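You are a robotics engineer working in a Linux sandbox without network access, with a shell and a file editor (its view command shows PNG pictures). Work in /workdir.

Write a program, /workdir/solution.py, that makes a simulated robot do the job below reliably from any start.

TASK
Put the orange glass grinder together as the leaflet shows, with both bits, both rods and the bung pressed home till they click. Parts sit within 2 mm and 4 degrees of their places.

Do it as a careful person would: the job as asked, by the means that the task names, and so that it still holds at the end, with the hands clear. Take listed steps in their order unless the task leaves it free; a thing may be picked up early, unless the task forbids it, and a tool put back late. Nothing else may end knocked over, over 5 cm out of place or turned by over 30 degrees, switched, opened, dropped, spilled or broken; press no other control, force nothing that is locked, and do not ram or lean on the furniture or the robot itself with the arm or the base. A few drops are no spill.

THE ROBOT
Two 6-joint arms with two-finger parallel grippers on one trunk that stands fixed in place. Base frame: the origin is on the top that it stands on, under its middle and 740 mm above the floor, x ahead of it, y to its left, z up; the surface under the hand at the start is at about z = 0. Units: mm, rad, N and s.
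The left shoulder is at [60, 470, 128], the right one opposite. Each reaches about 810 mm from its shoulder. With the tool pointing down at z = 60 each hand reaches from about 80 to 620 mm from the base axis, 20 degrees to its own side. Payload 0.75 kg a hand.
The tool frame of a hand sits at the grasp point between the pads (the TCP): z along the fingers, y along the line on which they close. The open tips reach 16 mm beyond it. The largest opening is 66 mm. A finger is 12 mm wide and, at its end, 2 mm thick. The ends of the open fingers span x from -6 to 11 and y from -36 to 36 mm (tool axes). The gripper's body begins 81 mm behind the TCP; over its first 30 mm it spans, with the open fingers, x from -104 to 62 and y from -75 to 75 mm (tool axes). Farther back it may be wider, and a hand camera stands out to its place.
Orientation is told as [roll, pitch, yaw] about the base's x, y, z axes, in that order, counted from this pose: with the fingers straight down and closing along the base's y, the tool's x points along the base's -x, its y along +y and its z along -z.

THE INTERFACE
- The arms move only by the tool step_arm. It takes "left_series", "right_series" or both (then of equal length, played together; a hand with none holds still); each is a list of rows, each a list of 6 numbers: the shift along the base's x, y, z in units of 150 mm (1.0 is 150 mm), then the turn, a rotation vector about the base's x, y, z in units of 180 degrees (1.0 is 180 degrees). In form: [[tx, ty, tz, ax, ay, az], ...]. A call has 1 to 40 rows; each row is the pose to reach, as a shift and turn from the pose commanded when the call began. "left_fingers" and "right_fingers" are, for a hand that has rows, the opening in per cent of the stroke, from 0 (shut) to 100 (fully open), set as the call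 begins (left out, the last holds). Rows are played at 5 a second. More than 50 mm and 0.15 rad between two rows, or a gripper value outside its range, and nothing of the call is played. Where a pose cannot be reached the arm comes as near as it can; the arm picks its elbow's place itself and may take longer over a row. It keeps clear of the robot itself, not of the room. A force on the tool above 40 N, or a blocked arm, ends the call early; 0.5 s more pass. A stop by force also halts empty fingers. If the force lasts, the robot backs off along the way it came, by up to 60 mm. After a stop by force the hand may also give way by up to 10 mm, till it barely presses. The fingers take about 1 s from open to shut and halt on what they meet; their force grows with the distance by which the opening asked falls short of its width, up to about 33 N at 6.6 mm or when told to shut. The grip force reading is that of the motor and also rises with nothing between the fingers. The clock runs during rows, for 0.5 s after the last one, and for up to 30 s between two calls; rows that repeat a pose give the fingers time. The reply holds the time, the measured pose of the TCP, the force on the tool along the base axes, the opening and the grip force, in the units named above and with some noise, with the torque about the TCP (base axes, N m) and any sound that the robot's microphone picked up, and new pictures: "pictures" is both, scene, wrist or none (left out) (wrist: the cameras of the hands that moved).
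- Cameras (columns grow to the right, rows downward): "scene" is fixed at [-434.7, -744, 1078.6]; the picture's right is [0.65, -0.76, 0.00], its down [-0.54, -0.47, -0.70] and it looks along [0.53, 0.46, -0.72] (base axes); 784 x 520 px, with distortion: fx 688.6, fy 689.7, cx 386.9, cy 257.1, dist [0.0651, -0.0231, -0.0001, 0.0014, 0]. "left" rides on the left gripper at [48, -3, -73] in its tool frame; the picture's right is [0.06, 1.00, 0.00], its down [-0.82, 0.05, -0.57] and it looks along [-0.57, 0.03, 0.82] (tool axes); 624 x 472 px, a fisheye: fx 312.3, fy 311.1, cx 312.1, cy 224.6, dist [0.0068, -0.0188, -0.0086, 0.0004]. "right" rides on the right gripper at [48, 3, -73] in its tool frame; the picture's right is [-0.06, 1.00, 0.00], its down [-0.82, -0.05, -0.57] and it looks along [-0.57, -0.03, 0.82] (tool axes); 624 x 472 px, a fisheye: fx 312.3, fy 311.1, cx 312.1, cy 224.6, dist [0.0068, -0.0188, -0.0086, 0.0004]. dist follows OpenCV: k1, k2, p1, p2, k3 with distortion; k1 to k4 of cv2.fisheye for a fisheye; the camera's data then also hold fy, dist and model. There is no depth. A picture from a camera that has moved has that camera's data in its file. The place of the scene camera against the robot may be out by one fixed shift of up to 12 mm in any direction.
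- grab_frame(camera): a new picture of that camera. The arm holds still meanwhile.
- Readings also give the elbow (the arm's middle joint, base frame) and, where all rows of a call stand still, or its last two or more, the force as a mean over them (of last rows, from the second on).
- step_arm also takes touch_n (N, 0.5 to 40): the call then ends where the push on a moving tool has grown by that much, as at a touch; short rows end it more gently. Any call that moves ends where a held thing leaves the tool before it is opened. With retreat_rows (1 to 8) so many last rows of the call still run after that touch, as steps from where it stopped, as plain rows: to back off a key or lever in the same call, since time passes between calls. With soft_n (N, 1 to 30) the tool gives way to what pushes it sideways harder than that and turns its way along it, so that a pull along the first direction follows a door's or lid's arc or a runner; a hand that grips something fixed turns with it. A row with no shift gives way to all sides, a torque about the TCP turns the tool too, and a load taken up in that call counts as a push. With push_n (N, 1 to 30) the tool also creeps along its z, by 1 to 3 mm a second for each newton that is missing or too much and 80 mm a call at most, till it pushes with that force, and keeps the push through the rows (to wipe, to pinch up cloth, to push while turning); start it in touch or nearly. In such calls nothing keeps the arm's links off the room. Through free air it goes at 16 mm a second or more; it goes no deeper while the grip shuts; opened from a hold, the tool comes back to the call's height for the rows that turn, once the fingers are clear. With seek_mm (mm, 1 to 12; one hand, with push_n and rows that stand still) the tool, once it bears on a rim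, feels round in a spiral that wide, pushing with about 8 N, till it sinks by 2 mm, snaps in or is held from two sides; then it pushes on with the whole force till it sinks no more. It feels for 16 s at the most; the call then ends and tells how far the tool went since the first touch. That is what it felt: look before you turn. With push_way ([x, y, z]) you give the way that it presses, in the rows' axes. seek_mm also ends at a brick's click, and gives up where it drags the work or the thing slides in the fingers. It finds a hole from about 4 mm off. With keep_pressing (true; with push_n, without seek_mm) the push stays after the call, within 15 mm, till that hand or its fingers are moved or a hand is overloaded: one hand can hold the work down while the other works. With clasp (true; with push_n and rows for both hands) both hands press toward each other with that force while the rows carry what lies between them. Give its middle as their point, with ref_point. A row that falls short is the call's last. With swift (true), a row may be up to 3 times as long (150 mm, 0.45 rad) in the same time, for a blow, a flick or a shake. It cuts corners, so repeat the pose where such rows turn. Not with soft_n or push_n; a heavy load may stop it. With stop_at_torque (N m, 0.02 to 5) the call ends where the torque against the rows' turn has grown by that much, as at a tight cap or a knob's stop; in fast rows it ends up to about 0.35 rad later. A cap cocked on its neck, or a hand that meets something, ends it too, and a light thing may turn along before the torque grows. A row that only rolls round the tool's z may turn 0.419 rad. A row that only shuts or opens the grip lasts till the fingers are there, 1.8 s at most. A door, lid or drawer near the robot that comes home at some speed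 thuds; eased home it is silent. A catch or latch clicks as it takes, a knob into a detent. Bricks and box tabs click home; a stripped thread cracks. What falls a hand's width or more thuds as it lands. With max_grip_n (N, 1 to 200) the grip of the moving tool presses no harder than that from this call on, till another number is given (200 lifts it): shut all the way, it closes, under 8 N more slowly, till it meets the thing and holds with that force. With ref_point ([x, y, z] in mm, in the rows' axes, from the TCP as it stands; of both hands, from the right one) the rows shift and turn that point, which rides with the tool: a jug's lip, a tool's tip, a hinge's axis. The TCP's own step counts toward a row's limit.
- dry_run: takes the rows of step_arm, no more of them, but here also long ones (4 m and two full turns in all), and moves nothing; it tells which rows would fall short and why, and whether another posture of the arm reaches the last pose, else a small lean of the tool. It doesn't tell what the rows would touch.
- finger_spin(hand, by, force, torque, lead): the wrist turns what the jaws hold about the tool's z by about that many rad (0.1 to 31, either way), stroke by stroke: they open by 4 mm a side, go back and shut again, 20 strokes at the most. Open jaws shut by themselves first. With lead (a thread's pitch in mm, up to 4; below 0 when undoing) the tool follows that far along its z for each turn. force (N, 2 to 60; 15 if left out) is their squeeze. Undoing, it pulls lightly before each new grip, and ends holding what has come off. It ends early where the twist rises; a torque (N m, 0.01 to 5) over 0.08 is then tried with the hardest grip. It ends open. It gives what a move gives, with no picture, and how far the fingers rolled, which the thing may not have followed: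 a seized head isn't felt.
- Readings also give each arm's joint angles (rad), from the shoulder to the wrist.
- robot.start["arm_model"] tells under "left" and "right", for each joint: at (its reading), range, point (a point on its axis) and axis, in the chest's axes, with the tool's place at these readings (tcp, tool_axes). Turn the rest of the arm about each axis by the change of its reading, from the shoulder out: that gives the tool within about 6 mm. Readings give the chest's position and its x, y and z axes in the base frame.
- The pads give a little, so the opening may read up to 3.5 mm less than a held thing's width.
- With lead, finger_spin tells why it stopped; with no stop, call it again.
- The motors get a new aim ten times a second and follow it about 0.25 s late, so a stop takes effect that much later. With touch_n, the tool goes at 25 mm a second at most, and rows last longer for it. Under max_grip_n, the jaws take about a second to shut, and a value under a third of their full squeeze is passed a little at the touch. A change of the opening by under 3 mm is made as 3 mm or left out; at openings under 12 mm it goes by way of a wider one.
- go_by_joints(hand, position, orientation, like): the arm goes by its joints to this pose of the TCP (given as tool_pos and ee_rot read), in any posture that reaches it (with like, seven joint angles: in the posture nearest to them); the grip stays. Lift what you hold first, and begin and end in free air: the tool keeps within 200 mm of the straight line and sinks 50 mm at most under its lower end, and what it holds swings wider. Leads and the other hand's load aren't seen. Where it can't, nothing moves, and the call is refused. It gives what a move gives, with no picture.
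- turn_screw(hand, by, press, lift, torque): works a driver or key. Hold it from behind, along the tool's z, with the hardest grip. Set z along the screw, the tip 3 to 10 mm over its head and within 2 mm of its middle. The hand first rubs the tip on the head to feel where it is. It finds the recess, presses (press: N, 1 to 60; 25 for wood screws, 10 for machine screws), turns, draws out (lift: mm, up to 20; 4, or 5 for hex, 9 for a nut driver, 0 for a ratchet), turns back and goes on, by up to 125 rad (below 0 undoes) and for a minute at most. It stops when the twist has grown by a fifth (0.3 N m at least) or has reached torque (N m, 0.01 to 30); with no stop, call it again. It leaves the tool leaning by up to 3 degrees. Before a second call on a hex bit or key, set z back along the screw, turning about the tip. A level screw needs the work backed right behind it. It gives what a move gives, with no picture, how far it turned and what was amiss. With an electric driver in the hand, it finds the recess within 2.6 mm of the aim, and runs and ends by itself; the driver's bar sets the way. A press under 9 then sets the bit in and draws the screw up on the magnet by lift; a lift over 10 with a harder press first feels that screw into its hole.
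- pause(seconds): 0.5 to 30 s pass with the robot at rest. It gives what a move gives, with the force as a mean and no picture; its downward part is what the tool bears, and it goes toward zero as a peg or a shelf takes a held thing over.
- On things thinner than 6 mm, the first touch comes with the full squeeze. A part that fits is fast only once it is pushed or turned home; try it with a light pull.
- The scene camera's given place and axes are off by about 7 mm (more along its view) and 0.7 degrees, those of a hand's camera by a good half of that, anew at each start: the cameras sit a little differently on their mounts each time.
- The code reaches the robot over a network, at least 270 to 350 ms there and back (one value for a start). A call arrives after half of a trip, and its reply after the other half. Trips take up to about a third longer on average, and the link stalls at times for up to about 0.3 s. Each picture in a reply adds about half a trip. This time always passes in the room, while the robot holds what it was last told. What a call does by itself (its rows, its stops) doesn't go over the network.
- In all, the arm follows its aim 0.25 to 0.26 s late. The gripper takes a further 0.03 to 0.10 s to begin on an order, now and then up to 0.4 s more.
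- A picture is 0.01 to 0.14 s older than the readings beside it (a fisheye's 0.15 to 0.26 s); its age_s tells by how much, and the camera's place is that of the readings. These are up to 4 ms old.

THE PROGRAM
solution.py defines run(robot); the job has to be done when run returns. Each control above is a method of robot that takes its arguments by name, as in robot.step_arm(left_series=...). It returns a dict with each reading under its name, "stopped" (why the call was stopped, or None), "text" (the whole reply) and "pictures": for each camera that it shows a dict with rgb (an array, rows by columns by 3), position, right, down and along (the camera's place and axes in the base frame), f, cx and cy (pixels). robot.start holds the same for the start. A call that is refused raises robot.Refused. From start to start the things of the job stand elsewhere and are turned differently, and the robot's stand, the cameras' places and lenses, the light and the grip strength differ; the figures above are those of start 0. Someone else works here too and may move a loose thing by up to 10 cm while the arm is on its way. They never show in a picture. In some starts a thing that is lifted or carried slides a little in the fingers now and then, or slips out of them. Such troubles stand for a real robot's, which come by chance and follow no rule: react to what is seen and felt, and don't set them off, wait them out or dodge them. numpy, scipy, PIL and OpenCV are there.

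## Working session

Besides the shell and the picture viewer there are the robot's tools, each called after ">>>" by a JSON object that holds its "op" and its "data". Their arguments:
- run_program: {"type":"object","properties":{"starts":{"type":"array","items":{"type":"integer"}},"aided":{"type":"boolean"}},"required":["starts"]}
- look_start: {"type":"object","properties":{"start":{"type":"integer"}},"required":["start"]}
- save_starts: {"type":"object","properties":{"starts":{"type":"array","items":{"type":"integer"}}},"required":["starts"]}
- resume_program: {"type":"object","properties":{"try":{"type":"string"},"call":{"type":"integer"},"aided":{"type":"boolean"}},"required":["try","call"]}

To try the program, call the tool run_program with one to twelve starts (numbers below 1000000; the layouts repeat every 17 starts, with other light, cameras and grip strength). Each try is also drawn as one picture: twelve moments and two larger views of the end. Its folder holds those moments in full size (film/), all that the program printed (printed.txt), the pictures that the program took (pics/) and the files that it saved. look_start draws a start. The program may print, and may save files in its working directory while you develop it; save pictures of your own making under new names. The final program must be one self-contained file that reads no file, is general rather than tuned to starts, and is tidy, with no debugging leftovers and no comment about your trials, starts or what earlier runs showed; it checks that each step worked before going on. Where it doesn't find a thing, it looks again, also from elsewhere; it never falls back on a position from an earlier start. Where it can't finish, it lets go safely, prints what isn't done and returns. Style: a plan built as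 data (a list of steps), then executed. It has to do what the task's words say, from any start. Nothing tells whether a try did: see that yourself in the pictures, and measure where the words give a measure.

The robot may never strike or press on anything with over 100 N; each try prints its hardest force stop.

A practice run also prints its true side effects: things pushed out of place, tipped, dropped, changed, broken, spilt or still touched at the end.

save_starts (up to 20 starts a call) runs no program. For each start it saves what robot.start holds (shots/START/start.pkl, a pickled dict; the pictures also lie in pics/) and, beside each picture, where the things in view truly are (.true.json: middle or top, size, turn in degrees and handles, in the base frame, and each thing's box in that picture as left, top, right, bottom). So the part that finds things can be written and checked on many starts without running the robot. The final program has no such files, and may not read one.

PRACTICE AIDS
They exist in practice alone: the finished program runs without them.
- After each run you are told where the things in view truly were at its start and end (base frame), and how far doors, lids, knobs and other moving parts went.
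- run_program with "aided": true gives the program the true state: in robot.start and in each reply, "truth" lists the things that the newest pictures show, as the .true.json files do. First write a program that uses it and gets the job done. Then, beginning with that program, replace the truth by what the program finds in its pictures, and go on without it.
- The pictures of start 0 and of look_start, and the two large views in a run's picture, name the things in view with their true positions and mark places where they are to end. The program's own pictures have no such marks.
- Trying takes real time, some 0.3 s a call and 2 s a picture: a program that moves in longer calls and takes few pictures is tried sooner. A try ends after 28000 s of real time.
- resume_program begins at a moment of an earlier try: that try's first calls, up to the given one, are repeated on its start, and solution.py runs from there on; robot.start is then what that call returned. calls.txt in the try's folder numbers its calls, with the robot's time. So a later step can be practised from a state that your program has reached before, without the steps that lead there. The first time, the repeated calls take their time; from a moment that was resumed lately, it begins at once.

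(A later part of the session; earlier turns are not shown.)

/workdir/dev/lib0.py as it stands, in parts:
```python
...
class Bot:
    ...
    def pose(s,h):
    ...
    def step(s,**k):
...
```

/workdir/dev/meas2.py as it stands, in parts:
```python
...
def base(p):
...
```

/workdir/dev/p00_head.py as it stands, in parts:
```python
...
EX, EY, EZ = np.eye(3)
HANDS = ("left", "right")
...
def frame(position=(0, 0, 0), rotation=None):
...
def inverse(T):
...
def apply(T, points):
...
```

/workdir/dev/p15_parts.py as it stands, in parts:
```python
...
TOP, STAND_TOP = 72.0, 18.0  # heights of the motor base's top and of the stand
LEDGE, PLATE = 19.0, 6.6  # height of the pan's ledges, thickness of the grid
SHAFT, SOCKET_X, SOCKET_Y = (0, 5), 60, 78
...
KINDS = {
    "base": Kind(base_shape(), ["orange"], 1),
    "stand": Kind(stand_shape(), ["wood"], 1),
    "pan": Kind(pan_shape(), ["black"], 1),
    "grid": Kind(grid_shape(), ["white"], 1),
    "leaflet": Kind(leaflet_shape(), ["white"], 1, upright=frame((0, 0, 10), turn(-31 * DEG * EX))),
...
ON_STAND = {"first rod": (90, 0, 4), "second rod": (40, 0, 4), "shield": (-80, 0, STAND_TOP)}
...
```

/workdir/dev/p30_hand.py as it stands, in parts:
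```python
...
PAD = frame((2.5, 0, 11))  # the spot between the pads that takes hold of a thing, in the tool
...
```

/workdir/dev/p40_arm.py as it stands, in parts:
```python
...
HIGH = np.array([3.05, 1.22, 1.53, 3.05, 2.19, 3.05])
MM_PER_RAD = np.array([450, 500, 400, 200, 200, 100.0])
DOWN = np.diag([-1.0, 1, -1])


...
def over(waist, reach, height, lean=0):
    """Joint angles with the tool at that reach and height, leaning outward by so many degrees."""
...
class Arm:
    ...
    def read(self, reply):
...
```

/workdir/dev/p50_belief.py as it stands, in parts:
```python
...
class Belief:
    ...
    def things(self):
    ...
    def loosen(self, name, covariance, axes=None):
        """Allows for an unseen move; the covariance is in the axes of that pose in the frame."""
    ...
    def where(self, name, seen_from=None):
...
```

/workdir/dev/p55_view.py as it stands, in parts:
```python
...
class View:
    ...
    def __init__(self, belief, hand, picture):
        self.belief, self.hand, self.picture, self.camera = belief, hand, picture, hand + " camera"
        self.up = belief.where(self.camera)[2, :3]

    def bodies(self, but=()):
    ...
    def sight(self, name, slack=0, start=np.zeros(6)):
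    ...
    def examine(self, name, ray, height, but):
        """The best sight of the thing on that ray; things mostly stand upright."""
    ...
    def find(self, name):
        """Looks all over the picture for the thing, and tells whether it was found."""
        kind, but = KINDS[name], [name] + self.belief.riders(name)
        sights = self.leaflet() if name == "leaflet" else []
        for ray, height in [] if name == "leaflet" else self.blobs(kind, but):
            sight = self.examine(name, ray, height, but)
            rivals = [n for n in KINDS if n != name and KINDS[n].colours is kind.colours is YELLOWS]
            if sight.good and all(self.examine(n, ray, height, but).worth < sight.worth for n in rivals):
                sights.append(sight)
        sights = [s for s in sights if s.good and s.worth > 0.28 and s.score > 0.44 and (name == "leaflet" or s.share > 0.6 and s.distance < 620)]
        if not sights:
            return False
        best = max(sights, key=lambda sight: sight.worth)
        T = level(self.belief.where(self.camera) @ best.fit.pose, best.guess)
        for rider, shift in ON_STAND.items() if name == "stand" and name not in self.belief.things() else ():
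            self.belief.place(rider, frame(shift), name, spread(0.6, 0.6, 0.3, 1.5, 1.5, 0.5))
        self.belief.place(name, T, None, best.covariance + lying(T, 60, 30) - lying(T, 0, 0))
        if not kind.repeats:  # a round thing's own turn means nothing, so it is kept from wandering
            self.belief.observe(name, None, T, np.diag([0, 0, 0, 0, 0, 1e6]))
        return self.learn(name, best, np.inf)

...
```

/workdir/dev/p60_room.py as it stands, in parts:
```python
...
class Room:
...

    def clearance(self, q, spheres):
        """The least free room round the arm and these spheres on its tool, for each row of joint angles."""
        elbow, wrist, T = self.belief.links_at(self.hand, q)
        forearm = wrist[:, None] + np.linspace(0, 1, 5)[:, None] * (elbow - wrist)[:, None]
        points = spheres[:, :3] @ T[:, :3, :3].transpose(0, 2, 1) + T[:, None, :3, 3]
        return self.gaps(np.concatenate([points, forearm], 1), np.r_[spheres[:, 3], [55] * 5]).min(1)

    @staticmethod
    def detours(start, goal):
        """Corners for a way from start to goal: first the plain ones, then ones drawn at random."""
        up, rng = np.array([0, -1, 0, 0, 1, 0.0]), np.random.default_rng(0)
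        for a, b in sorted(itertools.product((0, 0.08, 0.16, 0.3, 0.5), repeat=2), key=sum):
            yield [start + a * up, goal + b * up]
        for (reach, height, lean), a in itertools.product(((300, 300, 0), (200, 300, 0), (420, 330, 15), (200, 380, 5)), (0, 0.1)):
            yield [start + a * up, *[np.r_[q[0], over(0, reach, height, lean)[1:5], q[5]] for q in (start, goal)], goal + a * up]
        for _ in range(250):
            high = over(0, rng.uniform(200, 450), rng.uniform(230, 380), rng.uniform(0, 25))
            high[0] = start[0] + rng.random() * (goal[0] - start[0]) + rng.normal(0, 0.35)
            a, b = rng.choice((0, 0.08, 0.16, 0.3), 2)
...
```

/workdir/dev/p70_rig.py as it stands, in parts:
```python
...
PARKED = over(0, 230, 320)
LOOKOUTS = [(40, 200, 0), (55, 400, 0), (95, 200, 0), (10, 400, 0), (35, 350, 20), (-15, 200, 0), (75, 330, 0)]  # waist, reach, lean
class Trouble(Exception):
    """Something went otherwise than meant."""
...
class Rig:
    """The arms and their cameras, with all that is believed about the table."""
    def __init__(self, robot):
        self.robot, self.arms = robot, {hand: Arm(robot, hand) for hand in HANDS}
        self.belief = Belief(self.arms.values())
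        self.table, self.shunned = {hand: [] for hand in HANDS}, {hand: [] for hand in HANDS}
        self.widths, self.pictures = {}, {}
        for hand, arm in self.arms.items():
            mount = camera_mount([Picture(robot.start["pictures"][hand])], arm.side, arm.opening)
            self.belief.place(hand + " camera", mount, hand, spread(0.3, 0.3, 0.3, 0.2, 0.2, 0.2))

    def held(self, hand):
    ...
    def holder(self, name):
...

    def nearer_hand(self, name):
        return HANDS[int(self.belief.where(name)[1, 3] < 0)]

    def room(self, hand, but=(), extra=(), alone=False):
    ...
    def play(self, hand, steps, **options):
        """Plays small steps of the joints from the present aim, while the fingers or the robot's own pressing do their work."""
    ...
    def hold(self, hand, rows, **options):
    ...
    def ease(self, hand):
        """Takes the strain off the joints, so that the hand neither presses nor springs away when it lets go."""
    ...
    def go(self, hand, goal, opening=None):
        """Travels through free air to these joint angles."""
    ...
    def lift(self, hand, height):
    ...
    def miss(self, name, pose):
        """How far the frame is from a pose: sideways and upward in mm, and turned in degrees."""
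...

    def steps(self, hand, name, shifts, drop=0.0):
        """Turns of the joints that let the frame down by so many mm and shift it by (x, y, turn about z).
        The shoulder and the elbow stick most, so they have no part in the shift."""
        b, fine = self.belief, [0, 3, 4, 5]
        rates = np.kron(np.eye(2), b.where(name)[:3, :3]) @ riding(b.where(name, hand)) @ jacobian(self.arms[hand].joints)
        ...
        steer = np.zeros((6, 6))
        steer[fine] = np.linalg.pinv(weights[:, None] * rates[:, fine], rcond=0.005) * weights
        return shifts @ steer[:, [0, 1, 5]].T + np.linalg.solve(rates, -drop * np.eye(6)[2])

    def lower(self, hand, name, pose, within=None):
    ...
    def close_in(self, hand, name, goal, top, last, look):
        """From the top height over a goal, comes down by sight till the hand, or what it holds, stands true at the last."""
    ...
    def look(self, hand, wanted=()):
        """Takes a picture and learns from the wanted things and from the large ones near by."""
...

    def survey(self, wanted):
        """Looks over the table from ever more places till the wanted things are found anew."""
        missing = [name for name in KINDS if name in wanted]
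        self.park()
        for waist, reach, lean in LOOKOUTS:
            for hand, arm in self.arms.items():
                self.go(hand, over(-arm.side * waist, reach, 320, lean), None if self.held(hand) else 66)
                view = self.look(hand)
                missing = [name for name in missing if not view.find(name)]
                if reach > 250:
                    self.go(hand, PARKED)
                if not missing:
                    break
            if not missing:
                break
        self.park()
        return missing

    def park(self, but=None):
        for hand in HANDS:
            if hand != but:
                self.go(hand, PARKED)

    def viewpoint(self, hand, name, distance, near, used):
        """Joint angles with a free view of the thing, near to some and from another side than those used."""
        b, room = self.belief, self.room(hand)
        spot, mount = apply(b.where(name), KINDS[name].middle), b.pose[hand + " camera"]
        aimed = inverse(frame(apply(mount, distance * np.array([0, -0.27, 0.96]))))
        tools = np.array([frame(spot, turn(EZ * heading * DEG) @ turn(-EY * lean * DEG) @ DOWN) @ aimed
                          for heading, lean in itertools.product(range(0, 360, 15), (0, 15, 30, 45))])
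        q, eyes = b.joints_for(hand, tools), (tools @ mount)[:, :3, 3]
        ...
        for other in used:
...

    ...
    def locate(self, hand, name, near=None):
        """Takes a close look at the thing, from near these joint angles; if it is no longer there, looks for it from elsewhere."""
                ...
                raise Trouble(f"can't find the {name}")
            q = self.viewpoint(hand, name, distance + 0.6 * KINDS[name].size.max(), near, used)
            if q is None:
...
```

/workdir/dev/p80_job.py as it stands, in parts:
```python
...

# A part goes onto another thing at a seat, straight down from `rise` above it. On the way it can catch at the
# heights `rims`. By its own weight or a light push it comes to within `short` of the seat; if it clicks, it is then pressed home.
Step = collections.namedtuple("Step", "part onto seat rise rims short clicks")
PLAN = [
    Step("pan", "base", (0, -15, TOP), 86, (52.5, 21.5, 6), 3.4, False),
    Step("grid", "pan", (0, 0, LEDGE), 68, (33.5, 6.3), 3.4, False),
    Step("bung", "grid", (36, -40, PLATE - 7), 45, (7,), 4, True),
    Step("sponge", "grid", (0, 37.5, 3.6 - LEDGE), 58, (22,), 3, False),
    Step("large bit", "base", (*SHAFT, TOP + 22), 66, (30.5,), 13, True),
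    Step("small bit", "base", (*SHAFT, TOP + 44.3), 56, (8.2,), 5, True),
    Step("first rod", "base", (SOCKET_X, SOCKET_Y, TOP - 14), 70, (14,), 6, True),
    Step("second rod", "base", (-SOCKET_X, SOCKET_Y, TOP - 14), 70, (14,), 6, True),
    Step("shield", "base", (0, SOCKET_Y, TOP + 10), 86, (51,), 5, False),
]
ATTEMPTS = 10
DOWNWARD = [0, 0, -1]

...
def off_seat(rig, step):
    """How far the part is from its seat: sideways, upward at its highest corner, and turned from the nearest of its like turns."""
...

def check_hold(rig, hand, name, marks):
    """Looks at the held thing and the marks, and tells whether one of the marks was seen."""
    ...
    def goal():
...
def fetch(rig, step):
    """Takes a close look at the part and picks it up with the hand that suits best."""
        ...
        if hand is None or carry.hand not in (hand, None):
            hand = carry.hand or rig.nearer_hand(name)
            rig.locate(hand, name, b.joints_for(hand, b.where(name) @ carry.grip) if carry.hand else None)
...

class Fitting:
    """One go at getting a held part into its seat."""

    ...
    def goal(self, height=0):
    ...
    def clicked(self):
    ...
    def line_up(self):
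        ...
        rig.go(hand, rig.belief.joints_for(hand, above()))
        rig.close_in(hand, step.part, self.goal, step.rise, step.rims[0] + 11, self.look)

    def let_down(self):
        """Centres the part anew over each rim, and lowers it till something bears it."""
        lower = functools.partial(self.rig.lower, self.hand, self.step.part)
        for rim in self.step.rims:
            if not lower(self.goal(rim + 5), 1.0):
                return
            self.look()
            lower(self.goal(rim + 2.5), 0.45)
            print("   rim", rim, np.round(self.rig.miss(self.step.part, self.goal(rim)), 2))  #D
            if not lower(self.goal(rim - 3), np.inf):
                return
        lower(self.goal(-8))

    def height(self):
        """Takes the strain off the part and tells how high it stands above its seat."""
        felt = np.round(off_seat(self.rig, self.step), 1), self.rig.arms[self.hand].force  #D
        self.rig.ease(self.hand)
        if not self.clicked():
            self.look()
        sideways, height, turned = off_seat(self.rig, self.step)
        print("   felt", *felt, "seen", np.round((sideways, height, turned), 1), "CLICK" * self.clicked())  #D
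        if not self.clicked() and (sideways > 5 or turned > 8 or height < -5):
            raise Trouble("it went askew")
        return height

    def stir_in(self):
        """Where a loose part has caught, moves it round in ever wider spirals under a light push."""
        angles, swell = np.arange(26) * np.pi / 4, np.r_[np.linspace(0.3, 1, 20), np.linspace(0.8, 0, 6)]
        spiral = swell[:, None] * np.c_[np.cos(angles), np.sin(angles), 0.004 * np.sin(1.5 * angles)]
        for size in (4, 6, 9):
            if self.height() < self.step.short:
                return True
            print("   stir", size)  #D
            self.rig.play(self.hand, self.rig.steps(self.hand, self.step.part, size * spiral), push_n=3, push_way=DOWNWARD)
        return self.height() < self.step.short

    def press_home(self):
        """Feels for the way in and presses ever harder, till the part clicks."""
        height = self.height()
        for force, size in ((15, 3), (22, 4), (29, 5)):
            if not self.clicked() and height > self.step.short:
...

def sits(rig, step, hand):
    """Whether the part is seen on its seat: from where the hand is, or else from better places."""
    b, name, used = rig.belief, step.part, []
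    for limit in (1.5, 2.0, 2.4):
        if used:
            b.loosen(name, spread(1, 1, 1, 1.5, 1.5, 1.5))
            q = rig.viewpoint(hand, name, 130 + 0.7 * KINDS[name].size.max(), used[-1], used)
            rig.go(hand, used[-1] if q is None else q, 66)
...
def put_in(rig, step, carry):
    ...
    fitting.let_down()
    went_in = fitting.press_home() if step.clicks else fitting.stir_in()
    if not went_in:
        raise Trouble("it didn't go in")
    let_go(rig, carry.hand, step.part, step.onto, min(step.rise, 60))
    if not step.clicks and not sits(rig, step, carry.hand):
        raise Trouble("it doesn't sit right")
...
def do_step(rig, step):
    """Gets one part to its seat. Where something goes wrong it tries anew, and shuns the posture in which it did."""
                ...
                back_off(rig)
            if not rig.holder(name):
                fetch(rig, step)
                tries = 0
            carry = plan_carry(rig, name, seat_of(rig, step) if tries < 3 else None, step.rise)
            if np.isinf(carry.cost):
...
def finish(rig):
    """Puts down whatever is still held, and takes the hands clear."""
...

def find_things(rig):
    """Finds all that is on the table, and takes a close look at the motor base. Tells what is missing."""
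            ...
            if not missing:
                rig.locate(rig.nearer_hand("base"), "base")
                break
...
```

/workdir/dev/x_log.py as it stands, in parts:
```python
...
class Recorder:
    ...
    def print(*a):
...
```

```bash
cd /workdir/dev && export OMP_NUM_THREADS=1 && python3 sv.py 021_start14 228 252 1.2 c && cp ../tmp/a.png ../tmp/b.png && python3 lk.py 021_start14 222 260 sponge grid && python3 sv.py 021_start14 295 352 1.2 c >/dev/null && python3 lk.py 021_start14 295 352 sponge grid
```

```text
228 r stand 0.63 1.00 s85 x3 | base 0.80 0.79 s123 x3 | grid 0.90 0.91 s243 x2 | sponge 0.74 0.94 s21 x0 |
230 r stand 0.63 1.00 s83 x1 | base 0.76 0.77 s121 x3 | grid 0.91 0.92 s246 x1 | sponge 0.66 0.94 s18 x0 |
236 r stand 0.63 1.00 s85 x3 | base 0.76 0.75 s122 x2 | grid 0.91 0.91 s245 x1 | sponge 0.77 0.93 s22 x1 |
243 r stand 0.63 0.95 s86 x1 | base 0.77 0.77 s118 x0 | grid 0.91 0.86 s247 x0 | sponge 0.76 0.94 s21 x0 |
246 r stand 0.64 0.98 s84 x1 | base 0.76 0.78 s116 x1 | grid 0.90 0.82 s246 x22 | sponge 0.80 0.85 s21 x3 |
249 r stand 0.64 0.96 s79 x1 | base 0.77 0.78 s119 x1 | grid 0.90 0.74 s246 x49 | sponge 0.63 0.97 s32 x11 |
252 r stand 0.62 0.99 s73 x1 | base 0.71 0.79 s111 x3 | grid 0.85 0.73 s210 x55 | sponge 0.75 0.86 s48 x6 |
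223 r sponge 0.81/23/1
       sponge believed [321.3 192.7  80.2] [ -0.1   0.2 103.9] true [322.1 194.9  81.8] 0 -76.0
       grid believed [ -0.  -15.  102.2] [0. 0. 0.] true [  1.4 -14.  104.8] 0 1.0
225 r stand 0.63/83/1 base 0.79/122/2 grid 0.91/239/9 sponge 0.71/21/0
       sponge believed [  1.5  23.2 153.2] [   0.2   -0.1 -179.9] true [  1.9  23.7 154.8] 0 0.0
       grid believed [  0.9 -14.  102.5] [0.1 0.  0.5] true [  1.4 -14.  104.8] 0 1.0
226 r stand 0.63/84/2 base 0.80/124/4 grid 0.91/242/4 sponge 0.73/21/0
       sponge believed [  1.4  23.2 153.3] [   0.2   -0.  -179.9] true [  0.9  23.5 154.8] 0 0.0
       grid believed [  0.9 -13.9 102.6] [0.1 0.  0.5] true [  1.4 -14.  104.8] 0 1.0
228 r stand 0.63/85/3 base 0.80/123/3 grid 0.90/243/2 sponge 0.74/21/0
       sponge believed [ -1.6  23.3 145.4] [  -0.7    0.2 -179.6] true [ -1.   23.2 146.8] 0 1.0
       grid believed [  0.9 -13.9 102.7] [0.1 0.  0.5] true [  1.4 -14.  104.8] 0 1.0
230 r stand 0.63/83/1 base 0.76/121/3 grid 0.91/246/1 sponge 0.66/18/0
       sponge believed [ -0.1  24.4 133.4] [  -0.6    0.2 -179.5] true [ -0.2  24.3 134.8] 0 1.0
       grid believed [  0.9 -13.9 102.8] [0.1 0.  0.5] true [  1.4 -14.  104.8] 0 1.0
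236 r stand 0.63/85/3 base 0.76/122/2 grid 0.91/245/1 sponge 0.77/22/1
       sponge believed [  0.5  24.1 125.6] [  -0.9    0.4 -179.6] true [  0.8  24.5 126.8] 1 1.0
       grid believed [  0.9 -13.9 102.8] [0.1 0.  0.4] true [  1.4 -14.  104.8] 0 1.0
243 r stand 0.63/86/1 base 0.77/118/0 grid 0.91/247/0 sponge 0.76/21/0
       sponge believed [ -0.2  22.7 121.9] [  -1.6    0.4 -179.6] true [  0.1  22.4 122.8] 1 1.0
       grid believed [  0.9 -13.9 102.8] [0.2 0.  0.4] true [  1.4 -14.  104.8] 0 1.0
246 r stand 0.64/84/1 base 0.76/116/1 grid 0.90/246/22 sponge 0.80/21/3
       sponge believed [  0.2  23.6 120.9] [  -3.2    1.7 -179.1] true [  0.1  22.4 121.8] 4 1.0
       grid believed [  0.8 -14.  102.8] [0.2 0.  0.4] true [  0.6 -15.1 104.8] 0 0.0
249 r stand 0.64/79/1 base 0.77/119/1 grid 0.90/246/49 sponge 0.63/32/11
       sponge believed [ -0.1  23.  126.6] [  -5.4   -3.5 -178.9] true [  0.1  22.4 122.8] 6 1.0
       grid believed [  0.8 -14.3 102.8] [0.2 0.  0.3] true [  1.8 -15.9 104.8] 0 0.0
252 r stand 0.62/73/1 base 0.71/111/3 grid 0.85/210/55 sponge 0.75/48/6
       sponge believed [ -0.9  24.2 120.5] [  -8.2  -27.  -177. ] true [ -1.   23.2 121.8] 18 0.0
       grid believed [  0.7 -14.5 102.8] [0.2 0.  0.3] true [  0.8 -16.1 104.8] 0 0.0
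258 r sponge 0.85/58/4
       sponge believed [169.2 -54.4  72.7] [  0.6   0.1 -20.7] true [169.8 -53.3  74.8] 0 159.0
       grid believed [  0.7 -14.5 102.8] [0.2 0.  0.3] true [  0.8 -16.1 104.8] 0 0.0
260 r sponge 0.85/58/1
       sponge believed [168.6 -55.7  54.2] [  0.5   0.3 -20.6] true [170.2 -55.3  55.8] 0 159.0
       grid believed [  0.7 -14.5 102.8] [0.2 0.  0.3] true [  0.8 -16.1 104.8] 0 0.0
295 l stand 0.74/66/2 base 0.72/83/2 grid 0.86/281/1 sponge 0.51/45/1
       sponge believed [  1.6  21.2 142.5] [  0.1   0.4 180. ] true [  1.5  20.6 143.8] 0 180.0
       grid believed [ -0.  -16.  102.8] [ 0.  -0.   0.2] true [  0.8 -16.1 104.8] 0 0.0
297 l stand 0.73/52/0 base 0.69/69/1 grid 0.85/276/1 sponge 0.42/33/1
       sponge believed [  1.5  20.7 133.1] [ -0.    0.3 179.8] true [  1.5  20.6 134.8] 0 180.0
       grid believed [ -0.  -16.  102.8] [ 0.  -0.   0.2] true [  0.8 -16.1 104.8] 0 0.0
300 l base 0.65/62/4 grid 0.85/276/2 sponge 0.40/31/0
       sponge believed [ -0.8  21.2 127.1] [  -0.2   -0.2 -179.8] true [ -0.7  21.2 128.8] 0 180.0
       grid believed [ -0.  -16.  102.8] [ 0.1 -0.   0.2] true [  0.8 -16.1 104.8] 0 0.0
314 l base 0.61/52/1 grid 0.84/271/1 sponge 0.46/36/14
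       sponge believed [  1.3  22.2 120.4] [   4.8    0.3 -178.8] true [  2.3  21.7 121.8] 4 181.0
       grid believed [  0.  -16.  102.8] [ 0.1 -0.   0.2] true [  0.8 -16.1 104.8] 0 0.0
317 l base 0.61/47/1 grid 0.83/268/40
       sponge believed [  2.6  23.  116.9] [   6.5    1.8 -178.8] true [  3.1  22.9 121.8] 3 181.0
       grid believed [  0.2 -15.9 102.8] [ 0.1 -0.   0.2] true [  1.8 -15.9 104.8] 0 0.0
320 l base 0.55/36/3 grid 0.82/261/48
       sponge believed [  4.7  24.1 111.2] [   8.5    2.9 -178.4] true [  5.2  22.2 122.8] 4 181.0
       grid believed [  0.3 -15.8 102.9] [ 0.1 -0.   0.1] true [  1.6 -14.9 104.8] 0 -1.0
325 l stand 0.74/70/9 base 0.62/91/3 grid 0.86/267/4 sponge 0.52/46/15
       sponge believed [  0.6  21.  161.9] [  3.    5.9 178.7] true [  1.5  20.6 163.8] 4 179.0
       grid believed [  0.5 -15.  102.4] [ 0.1  0.  -0.8] true [  1.6 -14.9 104.8] 0 -1.0
327 l stand 0.75/58/0 base 0.69/82/1 grid 0.86/270/2 sponge 0.48/42/2
       sponge believed [  3.4  23.  159. ] [ -0.9  -0.9 179.2] true [  4.1  23.1 160.8] 1 180.0
       grid believed [  0.6 -15.  102.5] [ 0.1 -0.  -0.8] true [  1.6 -14.9 104.8] 0 -1.0
329 l base 0.68/77/0 grid 0.85/270/1 sponge 0.51/45/0
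       sponge believed [  1.7  23.7 146.3] [ -0.4  -0.1 179.2] true [  1.9  23.7 147.8] 0 180.0
       grid believed [  0.6 -15.  102.5] [ 0.1 -0.  -0.8] true [  1.6 -14.9 104.8] 0 -1.0
331 l base 0.62/49/1 grid 0.84/276/1 sponge 0.47/37/1
       sponge believed [  1.1  21.1 132. ] [ -0.3  -0.1 179.2] true [  1.5  20.6 133.8] 0 180.0
       grid believed [  0.6 -15.1 102.5] [ 0.1 -0.  -0.8] true [  1.6 -14.9 104.8] 0 -1.0
336 l base 0.60/43/1 grid 0.84/267/0 sponge 0.42/33/0
       sponge believed [  1.6  22.9 125.7] [ -0.2  -0.5 179. ] true [  2.1  22.7 127.8] 0 179.0
       grid believed [  0.6 -15.1 102.6] [ 0.1 -0.  -0.8] true [  1.6 -14.9 104.8] 0 -1.0
351 l base 0.43/32/1 grid 0.78/224/10 sponge 0.40/23/2
       sponge believed [  1.7  22.3 105. ] [ -0.6  -1.  179. ] true [  2.3  21.7 106.8] 0 180.0
       grid believed [  0.7 -15.  102.5] [ 0.1  0.  -0.8] true [  1.6 -14.9 104.8] 0 -1.0
```

View /workdir/tmp/b.png

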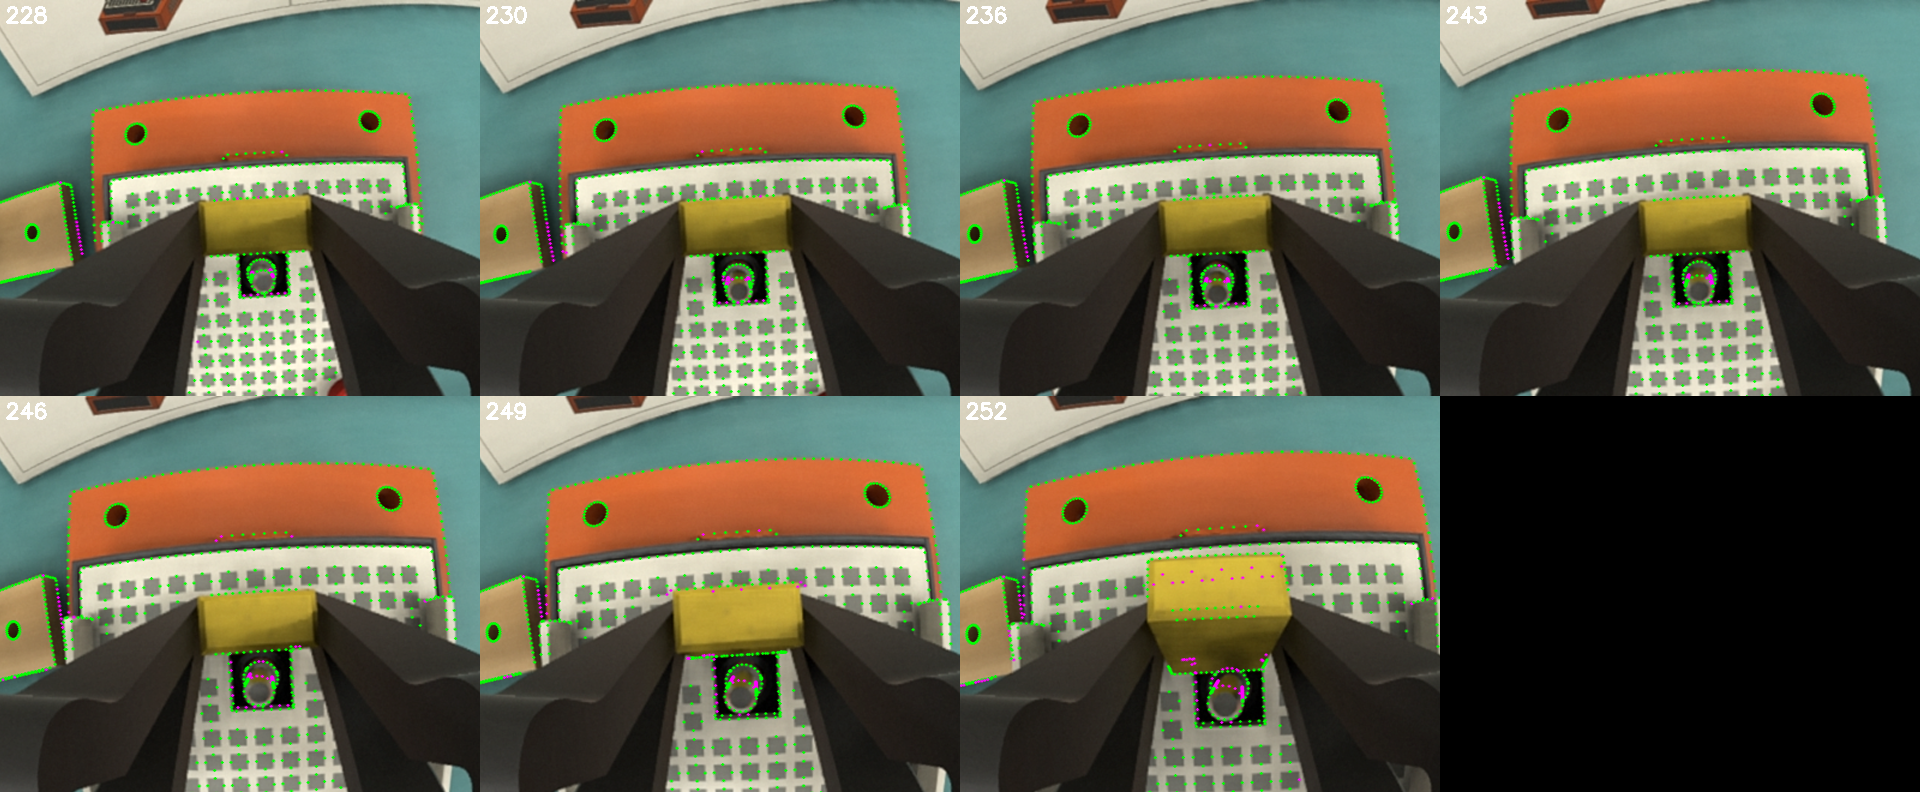

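View /workdir/tmp/a.png

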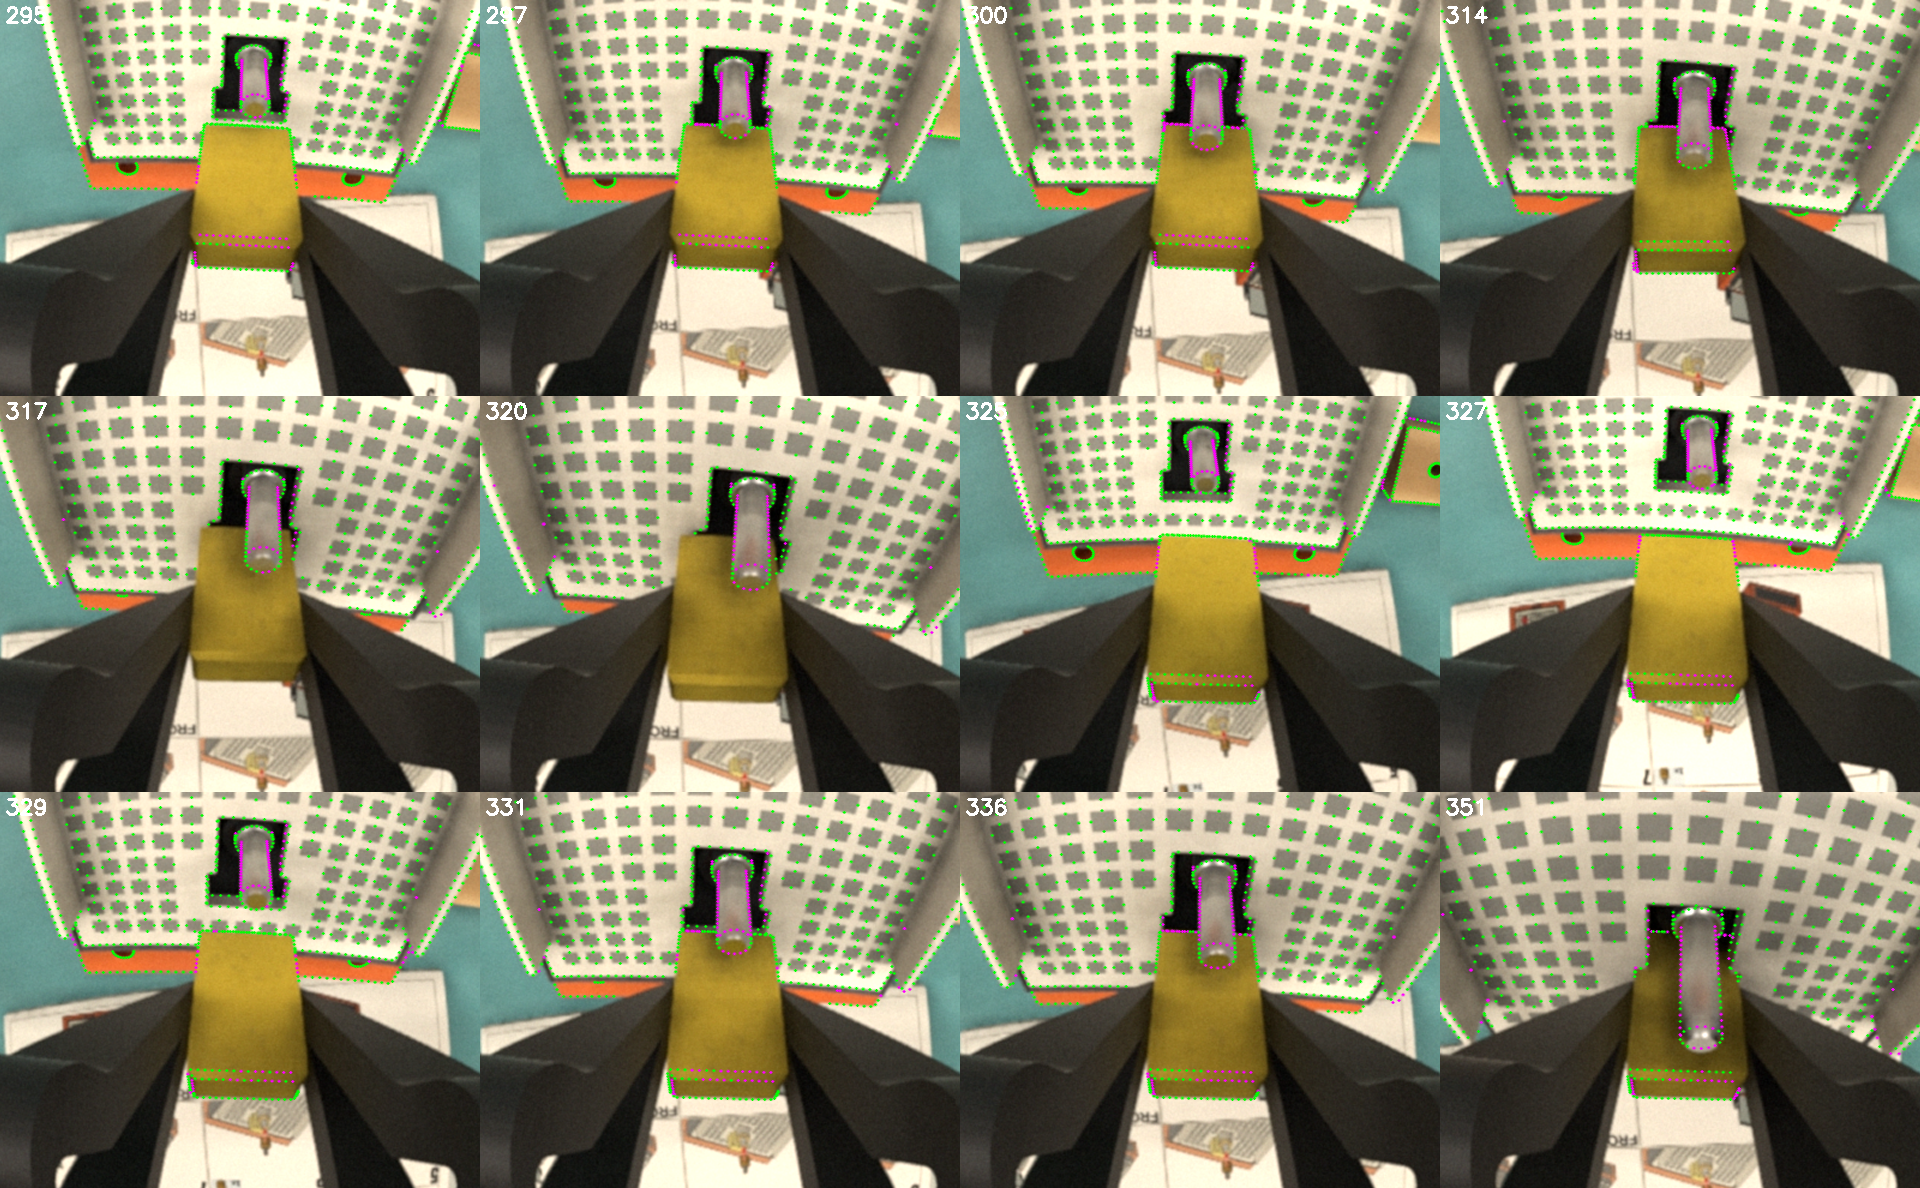

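```bash
cd /workdir/dev && mkdir -p old21 && cp p??_*.py old21/ && python3 - <<'EOF'
import re
def sub(f,a,b,n=1):
    s=open(f).read(); assert s.count(a)>=1,(f,a); assert n!=1 or s.count(a)==1,(f,a,s.count(a)); open(f,'w').write(s.replace(a,b))
# arm
sub('p40_arm.py','''MM_PER_RAD = np.array([450, 500, 400, 200, 200, 100.0])
''','''MM_PER_RAD = np.array([450, 500, 400, 200, 200, 100.0])
STIFFNESS = np.array([150, 200, 310, 80, 125, 40.0]) * 1000  # N mm / rad
''')
# view: hints
sub('p55_view.py','''        self.up = belief.where(self.camera)[2, :3]
''','''        self.up, self.seen, self.hints = belief.where(self.camera)[2, :3], [], []
''')
sub('p55_view.py','''        """Looks all over the picture for the thing, and tells whether it was found."""''',
'''        """Looks all over the picture for the thing, and tells whether it was found. Spots that might be it are kept as hints."""''')
sub('p55_view.py','''            sight = self.examine(name, ray, height, but)
''','''            sight = self.examine(name, ray, height, but)
            self.hints.append((sight.worth + 0.3 * (height == 0), name, apply(sight.guess, kind.middle)))
''')
# rig
sub('p70_rig.py','''        self.widths, self.pictures = {}, {}
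''','''        self.widths, self.pictures, self.twists = {}, {}, itertools.cycle((0, 0.5, -0.5))
''')
sub('p70_rig.py','''    def steps(self, hand, name, shifts, drop=0.0):
        """Turns of the joints that let the frame down by so many mm and shift it by (x, y, turn about z).
        The shoulder and the elbow stick most, so they have no part in the shift."""''',
'''    def steps(self, hand, name, shifts, drop=0.0, push=0.0):
        """Turns of the aim that shift the frame by (x, y, turn about z), let it down by so many mm and make it press
        straight down with so many N more. The shoulder and the elbow stick most, so they have no part in the shift."""''')
sub('p70_rig.py','''np.linalg.solve(rates, -drop * np.eye(6)[2])
''','''np.linalg.solve(rates, -drop * np.eye(6)[2]) - push * rates[2] / STIFFNESS
''')
s=open('p70_rig.py').read()
a=s.index('    def survey('); b=s.index('    def park(')
s=s[:a]+'''    def survey(self, wanted):
        """Looks over the table from ever more places till the wanted things are found anew, and then closely
        at the spots that might be them. Tells what is still missing."""
        missing, hints, twist = [name for name in KINDS if name in wanted], [], next(self.twists) * np.eye(6)[5]

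        def scan(hand, q):
            self.go(hand, q, None if self.held(hand) else 66)
            view = self.look(hand)
            missing[:] = [name for name in missing if not view.find(name)]
            return view.hints

        self.park()
        for (waist, reach, lean), (hand, arm) in itertools.product(LOOKOUTS, self.arms.items()):
            if missing:
                hints += scan(hand, over(-arm.side * waist, reach, 320, lean) + twist)
                if reach > 250:
                    self.go(hand, PARKED)
        visited = []
        for _, name, spot in sorted(hints, key=lambda hint: -hint[0]):
            if name in missing and len(visited) < 6 and all(np.linalg.norm(spot - other) > 50 for other in visited):
                hand = self.nearer_hand(spot)
                self.park(but=hand)
                q = self.viewpoint(hand, name, 170, PARKED, [], spot)
                if q is not None:
                    visited.append(spot)
                    scan(hand, q)
        self.park()
        return missing

'''+s[b:]
open('p70_rig.py','w').write(s)
sub('p70_rig.py','''    def nearer_hand(self, name):
        return HANDS[int(self.belief.where(name)[1, 3] < 0)]
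''','''    @staticmethod
    def nearer_hand(spot):
        return HANDS[int(spot[1] < 0)]
''')
sub('p70_rig.py','''    def viewpoint(self, hand, name, distance, near, used):
        """Joint angles with a free view of the thing, near to some and from another side than those used."""
        b, room = self.belief, self.room(hand)
        spot, mount = apply(b.where(name), KINDS[name].middle), b.pose[hand + " camera"]
        aimed = inverse(frame(apply(mount, distance * np.array([0, -0.27, 0.96]))))
''','''    def viewpoint(self, hand, name, distance, near, used, spot=None):
        """Joint angles with a free view of the thing, or of the spot where it might be; near to some and unlike those used."""
        b, room = self.belief, self.room(hand)
        spot, mount = apply(b.where(name), KINDS[name].middle) if spot is None else spot, b.pose[hand + " camera"]
        aimed = inverse(frame(apply(mount, (distance + 0.6 * KINDS[name].size.max()) * np.array([0, -0.27, 0.96]))))
''')
sub('p70_rig.py','self.viewpoint(hand, name, distance + 0.6 * KINDS[name].size.max(), near, used)','self.viewpoint(hand, name, distance, near, used)')
sub('p80_job.py','rig.viewpoint(hand, name, 130 + 0.7 * KINDS[name].size.max(), used[-1], used)','rig.viewpoint(hand, name, 140, used[-1], used)')
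sub('p80_job.py','rig.nearer_hand(name)','rig.nearer_hand(b.where(name)[:3, 3])')
sub('p80_job.py','rig.nearer_hand("base")','rig.nearer_hand(rig.belief.where("base")[:3, 3])')
# job
s=open('p80_job.py').read()
a=s.index('# A part goes onto'); b=s.index('ATTEMPTS = ')
s=s[:a]+'''# A part goes onto another thing at a seat, straight down from `rise` above it. On the way it can catch at the
# heights `rims`, and is then worked in in its own `way`. From within `short` of the seat, a loose part settles
# by itself, and a push fit is pressed till it clicks.
Step = collections.namedtuple("Step", "part onto seat rise rims short way")
PLAN = [
    Step("pan", "base", (0, -15, TOP), 86, (52.5, 21.5, 6), 3.4, "stir"),
    Step("grid", "pan", (0, 0, LEDGE), 68, (33.5, 6.3), 3.4, "stir"),
    Step("bung", "grid", (36, -40, PLATE - 7), 45, (7,), 4, "press"),
    Step("sponge", "grid", (0, 37.5, 3.6 - LEDGE), 58, (22,), 11, "peck"),
    Step("large bit", "base", (*SHAFT, TOP + 22), 66, (30.5,), 13, "press"),
    Step("small bit", "base", (*SHAFT, TOP + 44.3), 56, (8.2,), 5, "press"),
    Step("first rod", "base", (SOCKET_X, SOCKET_Y, TOP - 14), 70, (14,), 7, "press"),
    Step("second rod", "base", (-SOCKET_X, SOCKET_Y, TOP - 14), 70, (14,), 7, "press"),
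    Step("shield", "base", (0, SOCKET_Y, TOP + 10), 86, (51,), 11, "stir"),
]
'''+s[b:]
a=s.index('    def let_down('); b=s.index('def sits(')
s=s[:a]+'''    def let_down(self):
        """Centres the part anew over each rim, and lowers it till something bears it."""
        lower = functools.partial(self.rig.lower, self.hand, self.step.part)
        for rim in self.step.rims:
            if not lower(self.goal(rim + 5), 1.0):
                return
            self.look()
            lower(self.goal(rim + 2.5), 0.45)
            print("   rim", rim, np.round(self.rig.miss(self.step.part, self.goal(rim)), 2))  #D
            if not lower(self.goal(rim - 4), np.inf):
                return
        self.look()
        if self.rig.miss(self.step.part, self.goal())[1] < self.step.rims[-1] - 1:
            lower(self.goal(-8))

    def height(self):
        """Takes the strain off the part and tells how high it stands above its seat."""
        felt = np.round(off_seat(self.rig, self.step), 1), self.rig.arms[self.hand].force  #D
        self.rig.ease(self.hand)
        if not self.clicked():
            self.look()
        sideways, height, turned = off_seat(self.rig, self.step)
        print("   felt", *felt, "seen", np.round((sideways, height, turned), 1), "CLICK" * self.clicked())  #D
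        if not self.clicked() and (sideways > 5 or turned > 10 or height < -5):
            raise Trouble("it went askew")
        return height

    def stir(self):
        """Where a loose part has caught, moves it round in ever wider spirals under a light push."""
        spiral, lowest, stuck = circles(np.r_[np.linspace(0.3, 1, 20), np.linspace(0.8, 0, 6)], 0.004), np.inf, 0
        while (height := self.height()) > self.step.short:
            lowest, stuck = min(lowest, height), stuck + 1 if height > lowest - 4 else 0
            if stuck > 2:
                return False
            print("   stir", stuck)  #D
            self.rig.play(self.hand, self.rig.steps(self.hand, self.step.part, (4, 6, 9)[stuck] * spiral), push_n=3, push_way=DOWNWARD)
        return True

    def peck(self):
        """A soft part clings where it has caught, so it is lifted off and let down anew."""
        for _ in range(3):
            if self.height() < self.step.short:
                return True
            print("   peck")  #D
            self.rig.lift(self.hand, 28)
            self.come_close(self.step.rims[0] + 28)
            self.let_down()
        return self.height() < self.step.short

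    def press(self):
        """Feels for the way in where the part has caught, and pushes it home till it clicks."""
        height = self.height()
        for size in (3, 4, 5):
            if not self.clicked() and height > self.step.short:
                print("   seek", size)  #D
                self.rig.hold(self.hand, 3, push_n=10, push_way=DOWNWARD, seek_mm=size)
                height = self.height()
            if not self.clicked() and height < self.step.short + 4:
                self.bear_down()
                height = self.height()
        return self.clicked()

    def bear_down(self):
        """Pushes straight down ever harder, rocking the part a little and keeping the grip right over the seat."""
        rig, b, hand, part = self.rig, self.rig.belief, self.hand, self.step.part
        rocking, level = circles(np.r_[np.full(8, 1.3), 0, 0]), np.inf
        for _ in range(7):
            grip = EZ * (b.where(hand, part) @ PAD)[2, 3]
            *error, depth = apply(self.goal(), grip) - apply(b.where(part), grip)
            sunk, level = np.clip(level + depth, 0, 8) if np.isfinite(level) else 1, min(level, -depth)
            stopped = rig.play(hand, rig.steps(hand, part, rocking + np.r_[np.clip(error, -2, 2), 0] * 0.8, sunk, 4))
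            print("   push", 4 * _ + 4, np.round(error, 1), round(-depth, 1), np.round(off_seat(rig, self.step), 1), rig.arms[hand].force)  #D
            if stopped or self.clicked():
                return
            b.loosen(hand, b.BEND / 4)
            self.look()


'''+s[b:]
open('p80_job.py','w').write(s)
sub('p80_job.py','''        rig.close_in(hand, step.part, self.goal, step.rise, step.rims[0] + 11, self.look)
''','''        self.come_close(step.rise)

    def come_close(self, height):
        self.rig.close_in(self.hand, self.step.part, self.goal, height, self.step.rims[0] + 11, self.look)
''')
sub('p80_job.py','''class Fitting:
''','''def circles(radii, twist=0.0):
    """Shifts that go round in eighths of a turn at these radii, with a twist to and fro."""
    angles = np.arange(len(radii)) * np.pi / 4
    return radii[:, None] * np.c_[np.cos(angles), np.sin(angles), twist * np.sin(1.5 * angles)]


class Fitting:
''')
sub('p80_job.py','''    went_in = fitting.press_home() if step.clicks else fitting.stir_in()
    if not went_in:
''','''    if not getattr(fitting, step.way)():
''')
sub('p80_job.py','if not step.clicks and not sits(','if not fitting.clicked() and not sits(')
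sub('p80_job.py','for limit in (1.5, 2.0, 2.4):','for limit in (1.5, 2.0, 2.6):')
sub('p80_job.py','''            if not rig.holder(name):
                fetch(rig, step)
''','''            if not rig.holder(name):
                find_things(rig, {name, step.onto})
                fetch(rig, step)
''')
s=open('p80_job.py').read()
a=s.index('def find_things(')
s=s[:a]+'''def look_round(rig):
    """Finds what is on the table, and takes a close look at the motor base."""
    for _ in range(3):
        try:
            find_things(rig, KINDS)
            return rig.locate(rig.nearer_hand(rig.belief.where("base")[:3, 3]), "base")
        except Trouble as trouble:
            print(f"looking round: {trouble}")


def run(robot):
    rig, todo = Rig(robot), list(PLAN)
    look_round(rig)
    while todo and do_step(rig, todo[0]):
        todo.pop(0)
    finish(rig)
    print("not done: " + ", ".join(step.part for step in todo) if todo else "the grinder is put together")
'''
s=s.replace('''def check_hold(''','''def find_things(rig, names):
    """Looks for those of the things that haven't been seen yet."""
    unseen = {"stand" if name in ON_STAND else name for name in names} - set(rig.belief.things())
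    missing = rig.survey(unseen) if unseen else []
    if missing:
        raise Trouble("can't find the " + ", the ".join(missing))


def check_hold(''',1)
open('p80_job.py','w').write(s)
EOF
grep -n "level" p80_job.py; grep -n "seen" p70_rig.py | head; python3 sc.py 021_start14 219 223 | cut -c1-200;  python3 sc.py 020_start8 300 304 | cut -c1-200; cat p30_hand.py
```

```text
227:        rocking, level = circles(np.r_[np.full(8, 1.3), 0, 0]), np.inf
231:            sunk, level = np.clip(level + depth, 0, 8) if np.isfinite(level) else 1, min(level, -depth)
279:            T = level(b.where(name), np.eye(4))
167:        view.seen = [name for name in marks + list(wanted) if view.follow(name, 0.01 if name in wanted else 0.3)]
251:            found = name in view.seen if under else view.find(name) or name in view.seen
219 pic right
220 r 2 [ 0.4  0.  -2.5] {} -> [ 425.7 -306.7   47.6] F [0.5 0.8 4. ] w 40.9 0.0 
221 r 8 [0. 0. 0.] {'max_grip_n': 6, 'right_fingers': 0.0} -> [ 425.9 -307.6   47.2] F [-1.5 -1.2  5. ] w 25.5 8.0 
222 r 12 [-1.3  1.1 75.3] {} -> [ 422.8 -308.   104.3] F [ 1.7  0.1 -4.9] w 25.5 8.0 
223 pic right
300 r 2 [0.3 0.4 0.1] {} -> [ 409.  -344.8   43.6] F [-3.2 -1.   3. ] w 40.9 0.1 
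301 r 2 [0.3 0.4 0.1] {} -> [ 409.  -344.6   43.5] F [-5.6 -2.7 -0.3] w 40.9 0.0 
302 r 8 [0. 0. 0.] {'max_grip_n': 6, 'right_fingers': 0.0} -> [ 409.8 -345.3   43.7] F [-1.2 -1.1  2.5] w 25.6 6.0 
303 r 12 [-1.5  0.9 68.5] {} -> [ 406.8 -344.8   99.9] F [-0.9 -0.2 -6.1] w 25.6 6.2 
304 pic right

# ------------------------------------------------------------------ the hand as its camera sees it

PAD = frame((2.5, 0, 11))  # the spot between the pads that takes hold of a thing, in the tool
# Corners of a finger in tool axes, y counted from the pad: tip (two), back, far edge, knuckle, root.
TIP_NEAR, TIP_FAR, BACK, FAR = (8.04, 0.24, 17.05), (-2.0, -0.2, 15.86), (15.86, 20.33, -25), (-25.55, 6.46, -48)
KNUCKLE = [(17.5, 26, -35), (28, 24, -48), (25.5, 27, -55), (17, 30, -73), (10, 30, -90), (-35, 6, -85), (-29, 7, -56)]


def finger_points(corners, side, opening):
    return (np.array(corners, float) + [0, opening / 2, 0]) * [1, side, 1]


def finger_shape(opening):
    shape = Shape(1.0)
    for side in (1, -1):
        for a, b, start, end, n, inward in ((TIP_NEAR, TIP_FAR, 0.2, 0.8, 5, side * EY), (TIP_NEAR, BACK, 0.08, 0.8, 30, -EX),
                                            (TIP_FAR, FAR, 0.04, 0.85, 40, side * EY)):
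            a, b = finger_points([a, b], side, opening)
            shape.edge(a + np.outer(np.linspace(start, end, n), b - a), unit(b - a), 1.0, inward)
    return shape


def camera_mount(pictures, side, opening):
    """Where the camera truly sits on the tool, from where its pictures show the fingers."""
    axes = [[0.06 * side, -0.8167, -0.574], [0.9982, 0.049 * side, 0.0344 * side], [0, -0.575, 0.8181]]
    drawn = frame((47.6, -3 * side, -73.1), Rotation.from_matrix(axes).as_matrix())
    fits = [Fit(picture, finger_shape(opening), inverse(drawn), spread(3, 3, 5, 0.25, 0.25, 0.25), seed=seed)
            for picture in pictures for seed in range(3)]
    return inverse(max(fits, key=lambda fit: fit.score).pose)


def mask_fingers(picture, mount, opening):
    """Takes the fingers and the gripper's body out of the picture's clear area."""
    covered = np.zeros_like(picture.clear)
    for side in (1, -1):
        corners = finger_points([FAR, TIP_FAR, TIP_NEAR, BACK] + KNUCKLE + [FAR], side, opening)
        path = np.concatenate([np.linspace(a, b, 8) for a, b in zip(corners, corners[1:])])
        cv2.fillPoly(covered, [np.rint(picture.project(apply(inverse(mount), path))).astype(np.int32)], 1)
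    covered[425:] = 1
    picture.clear[cv2.dilate(covered, cv2.getStructuringElement(cv2.MORPH_ELLIPSE, (7, 7))) > 0] = 0
```

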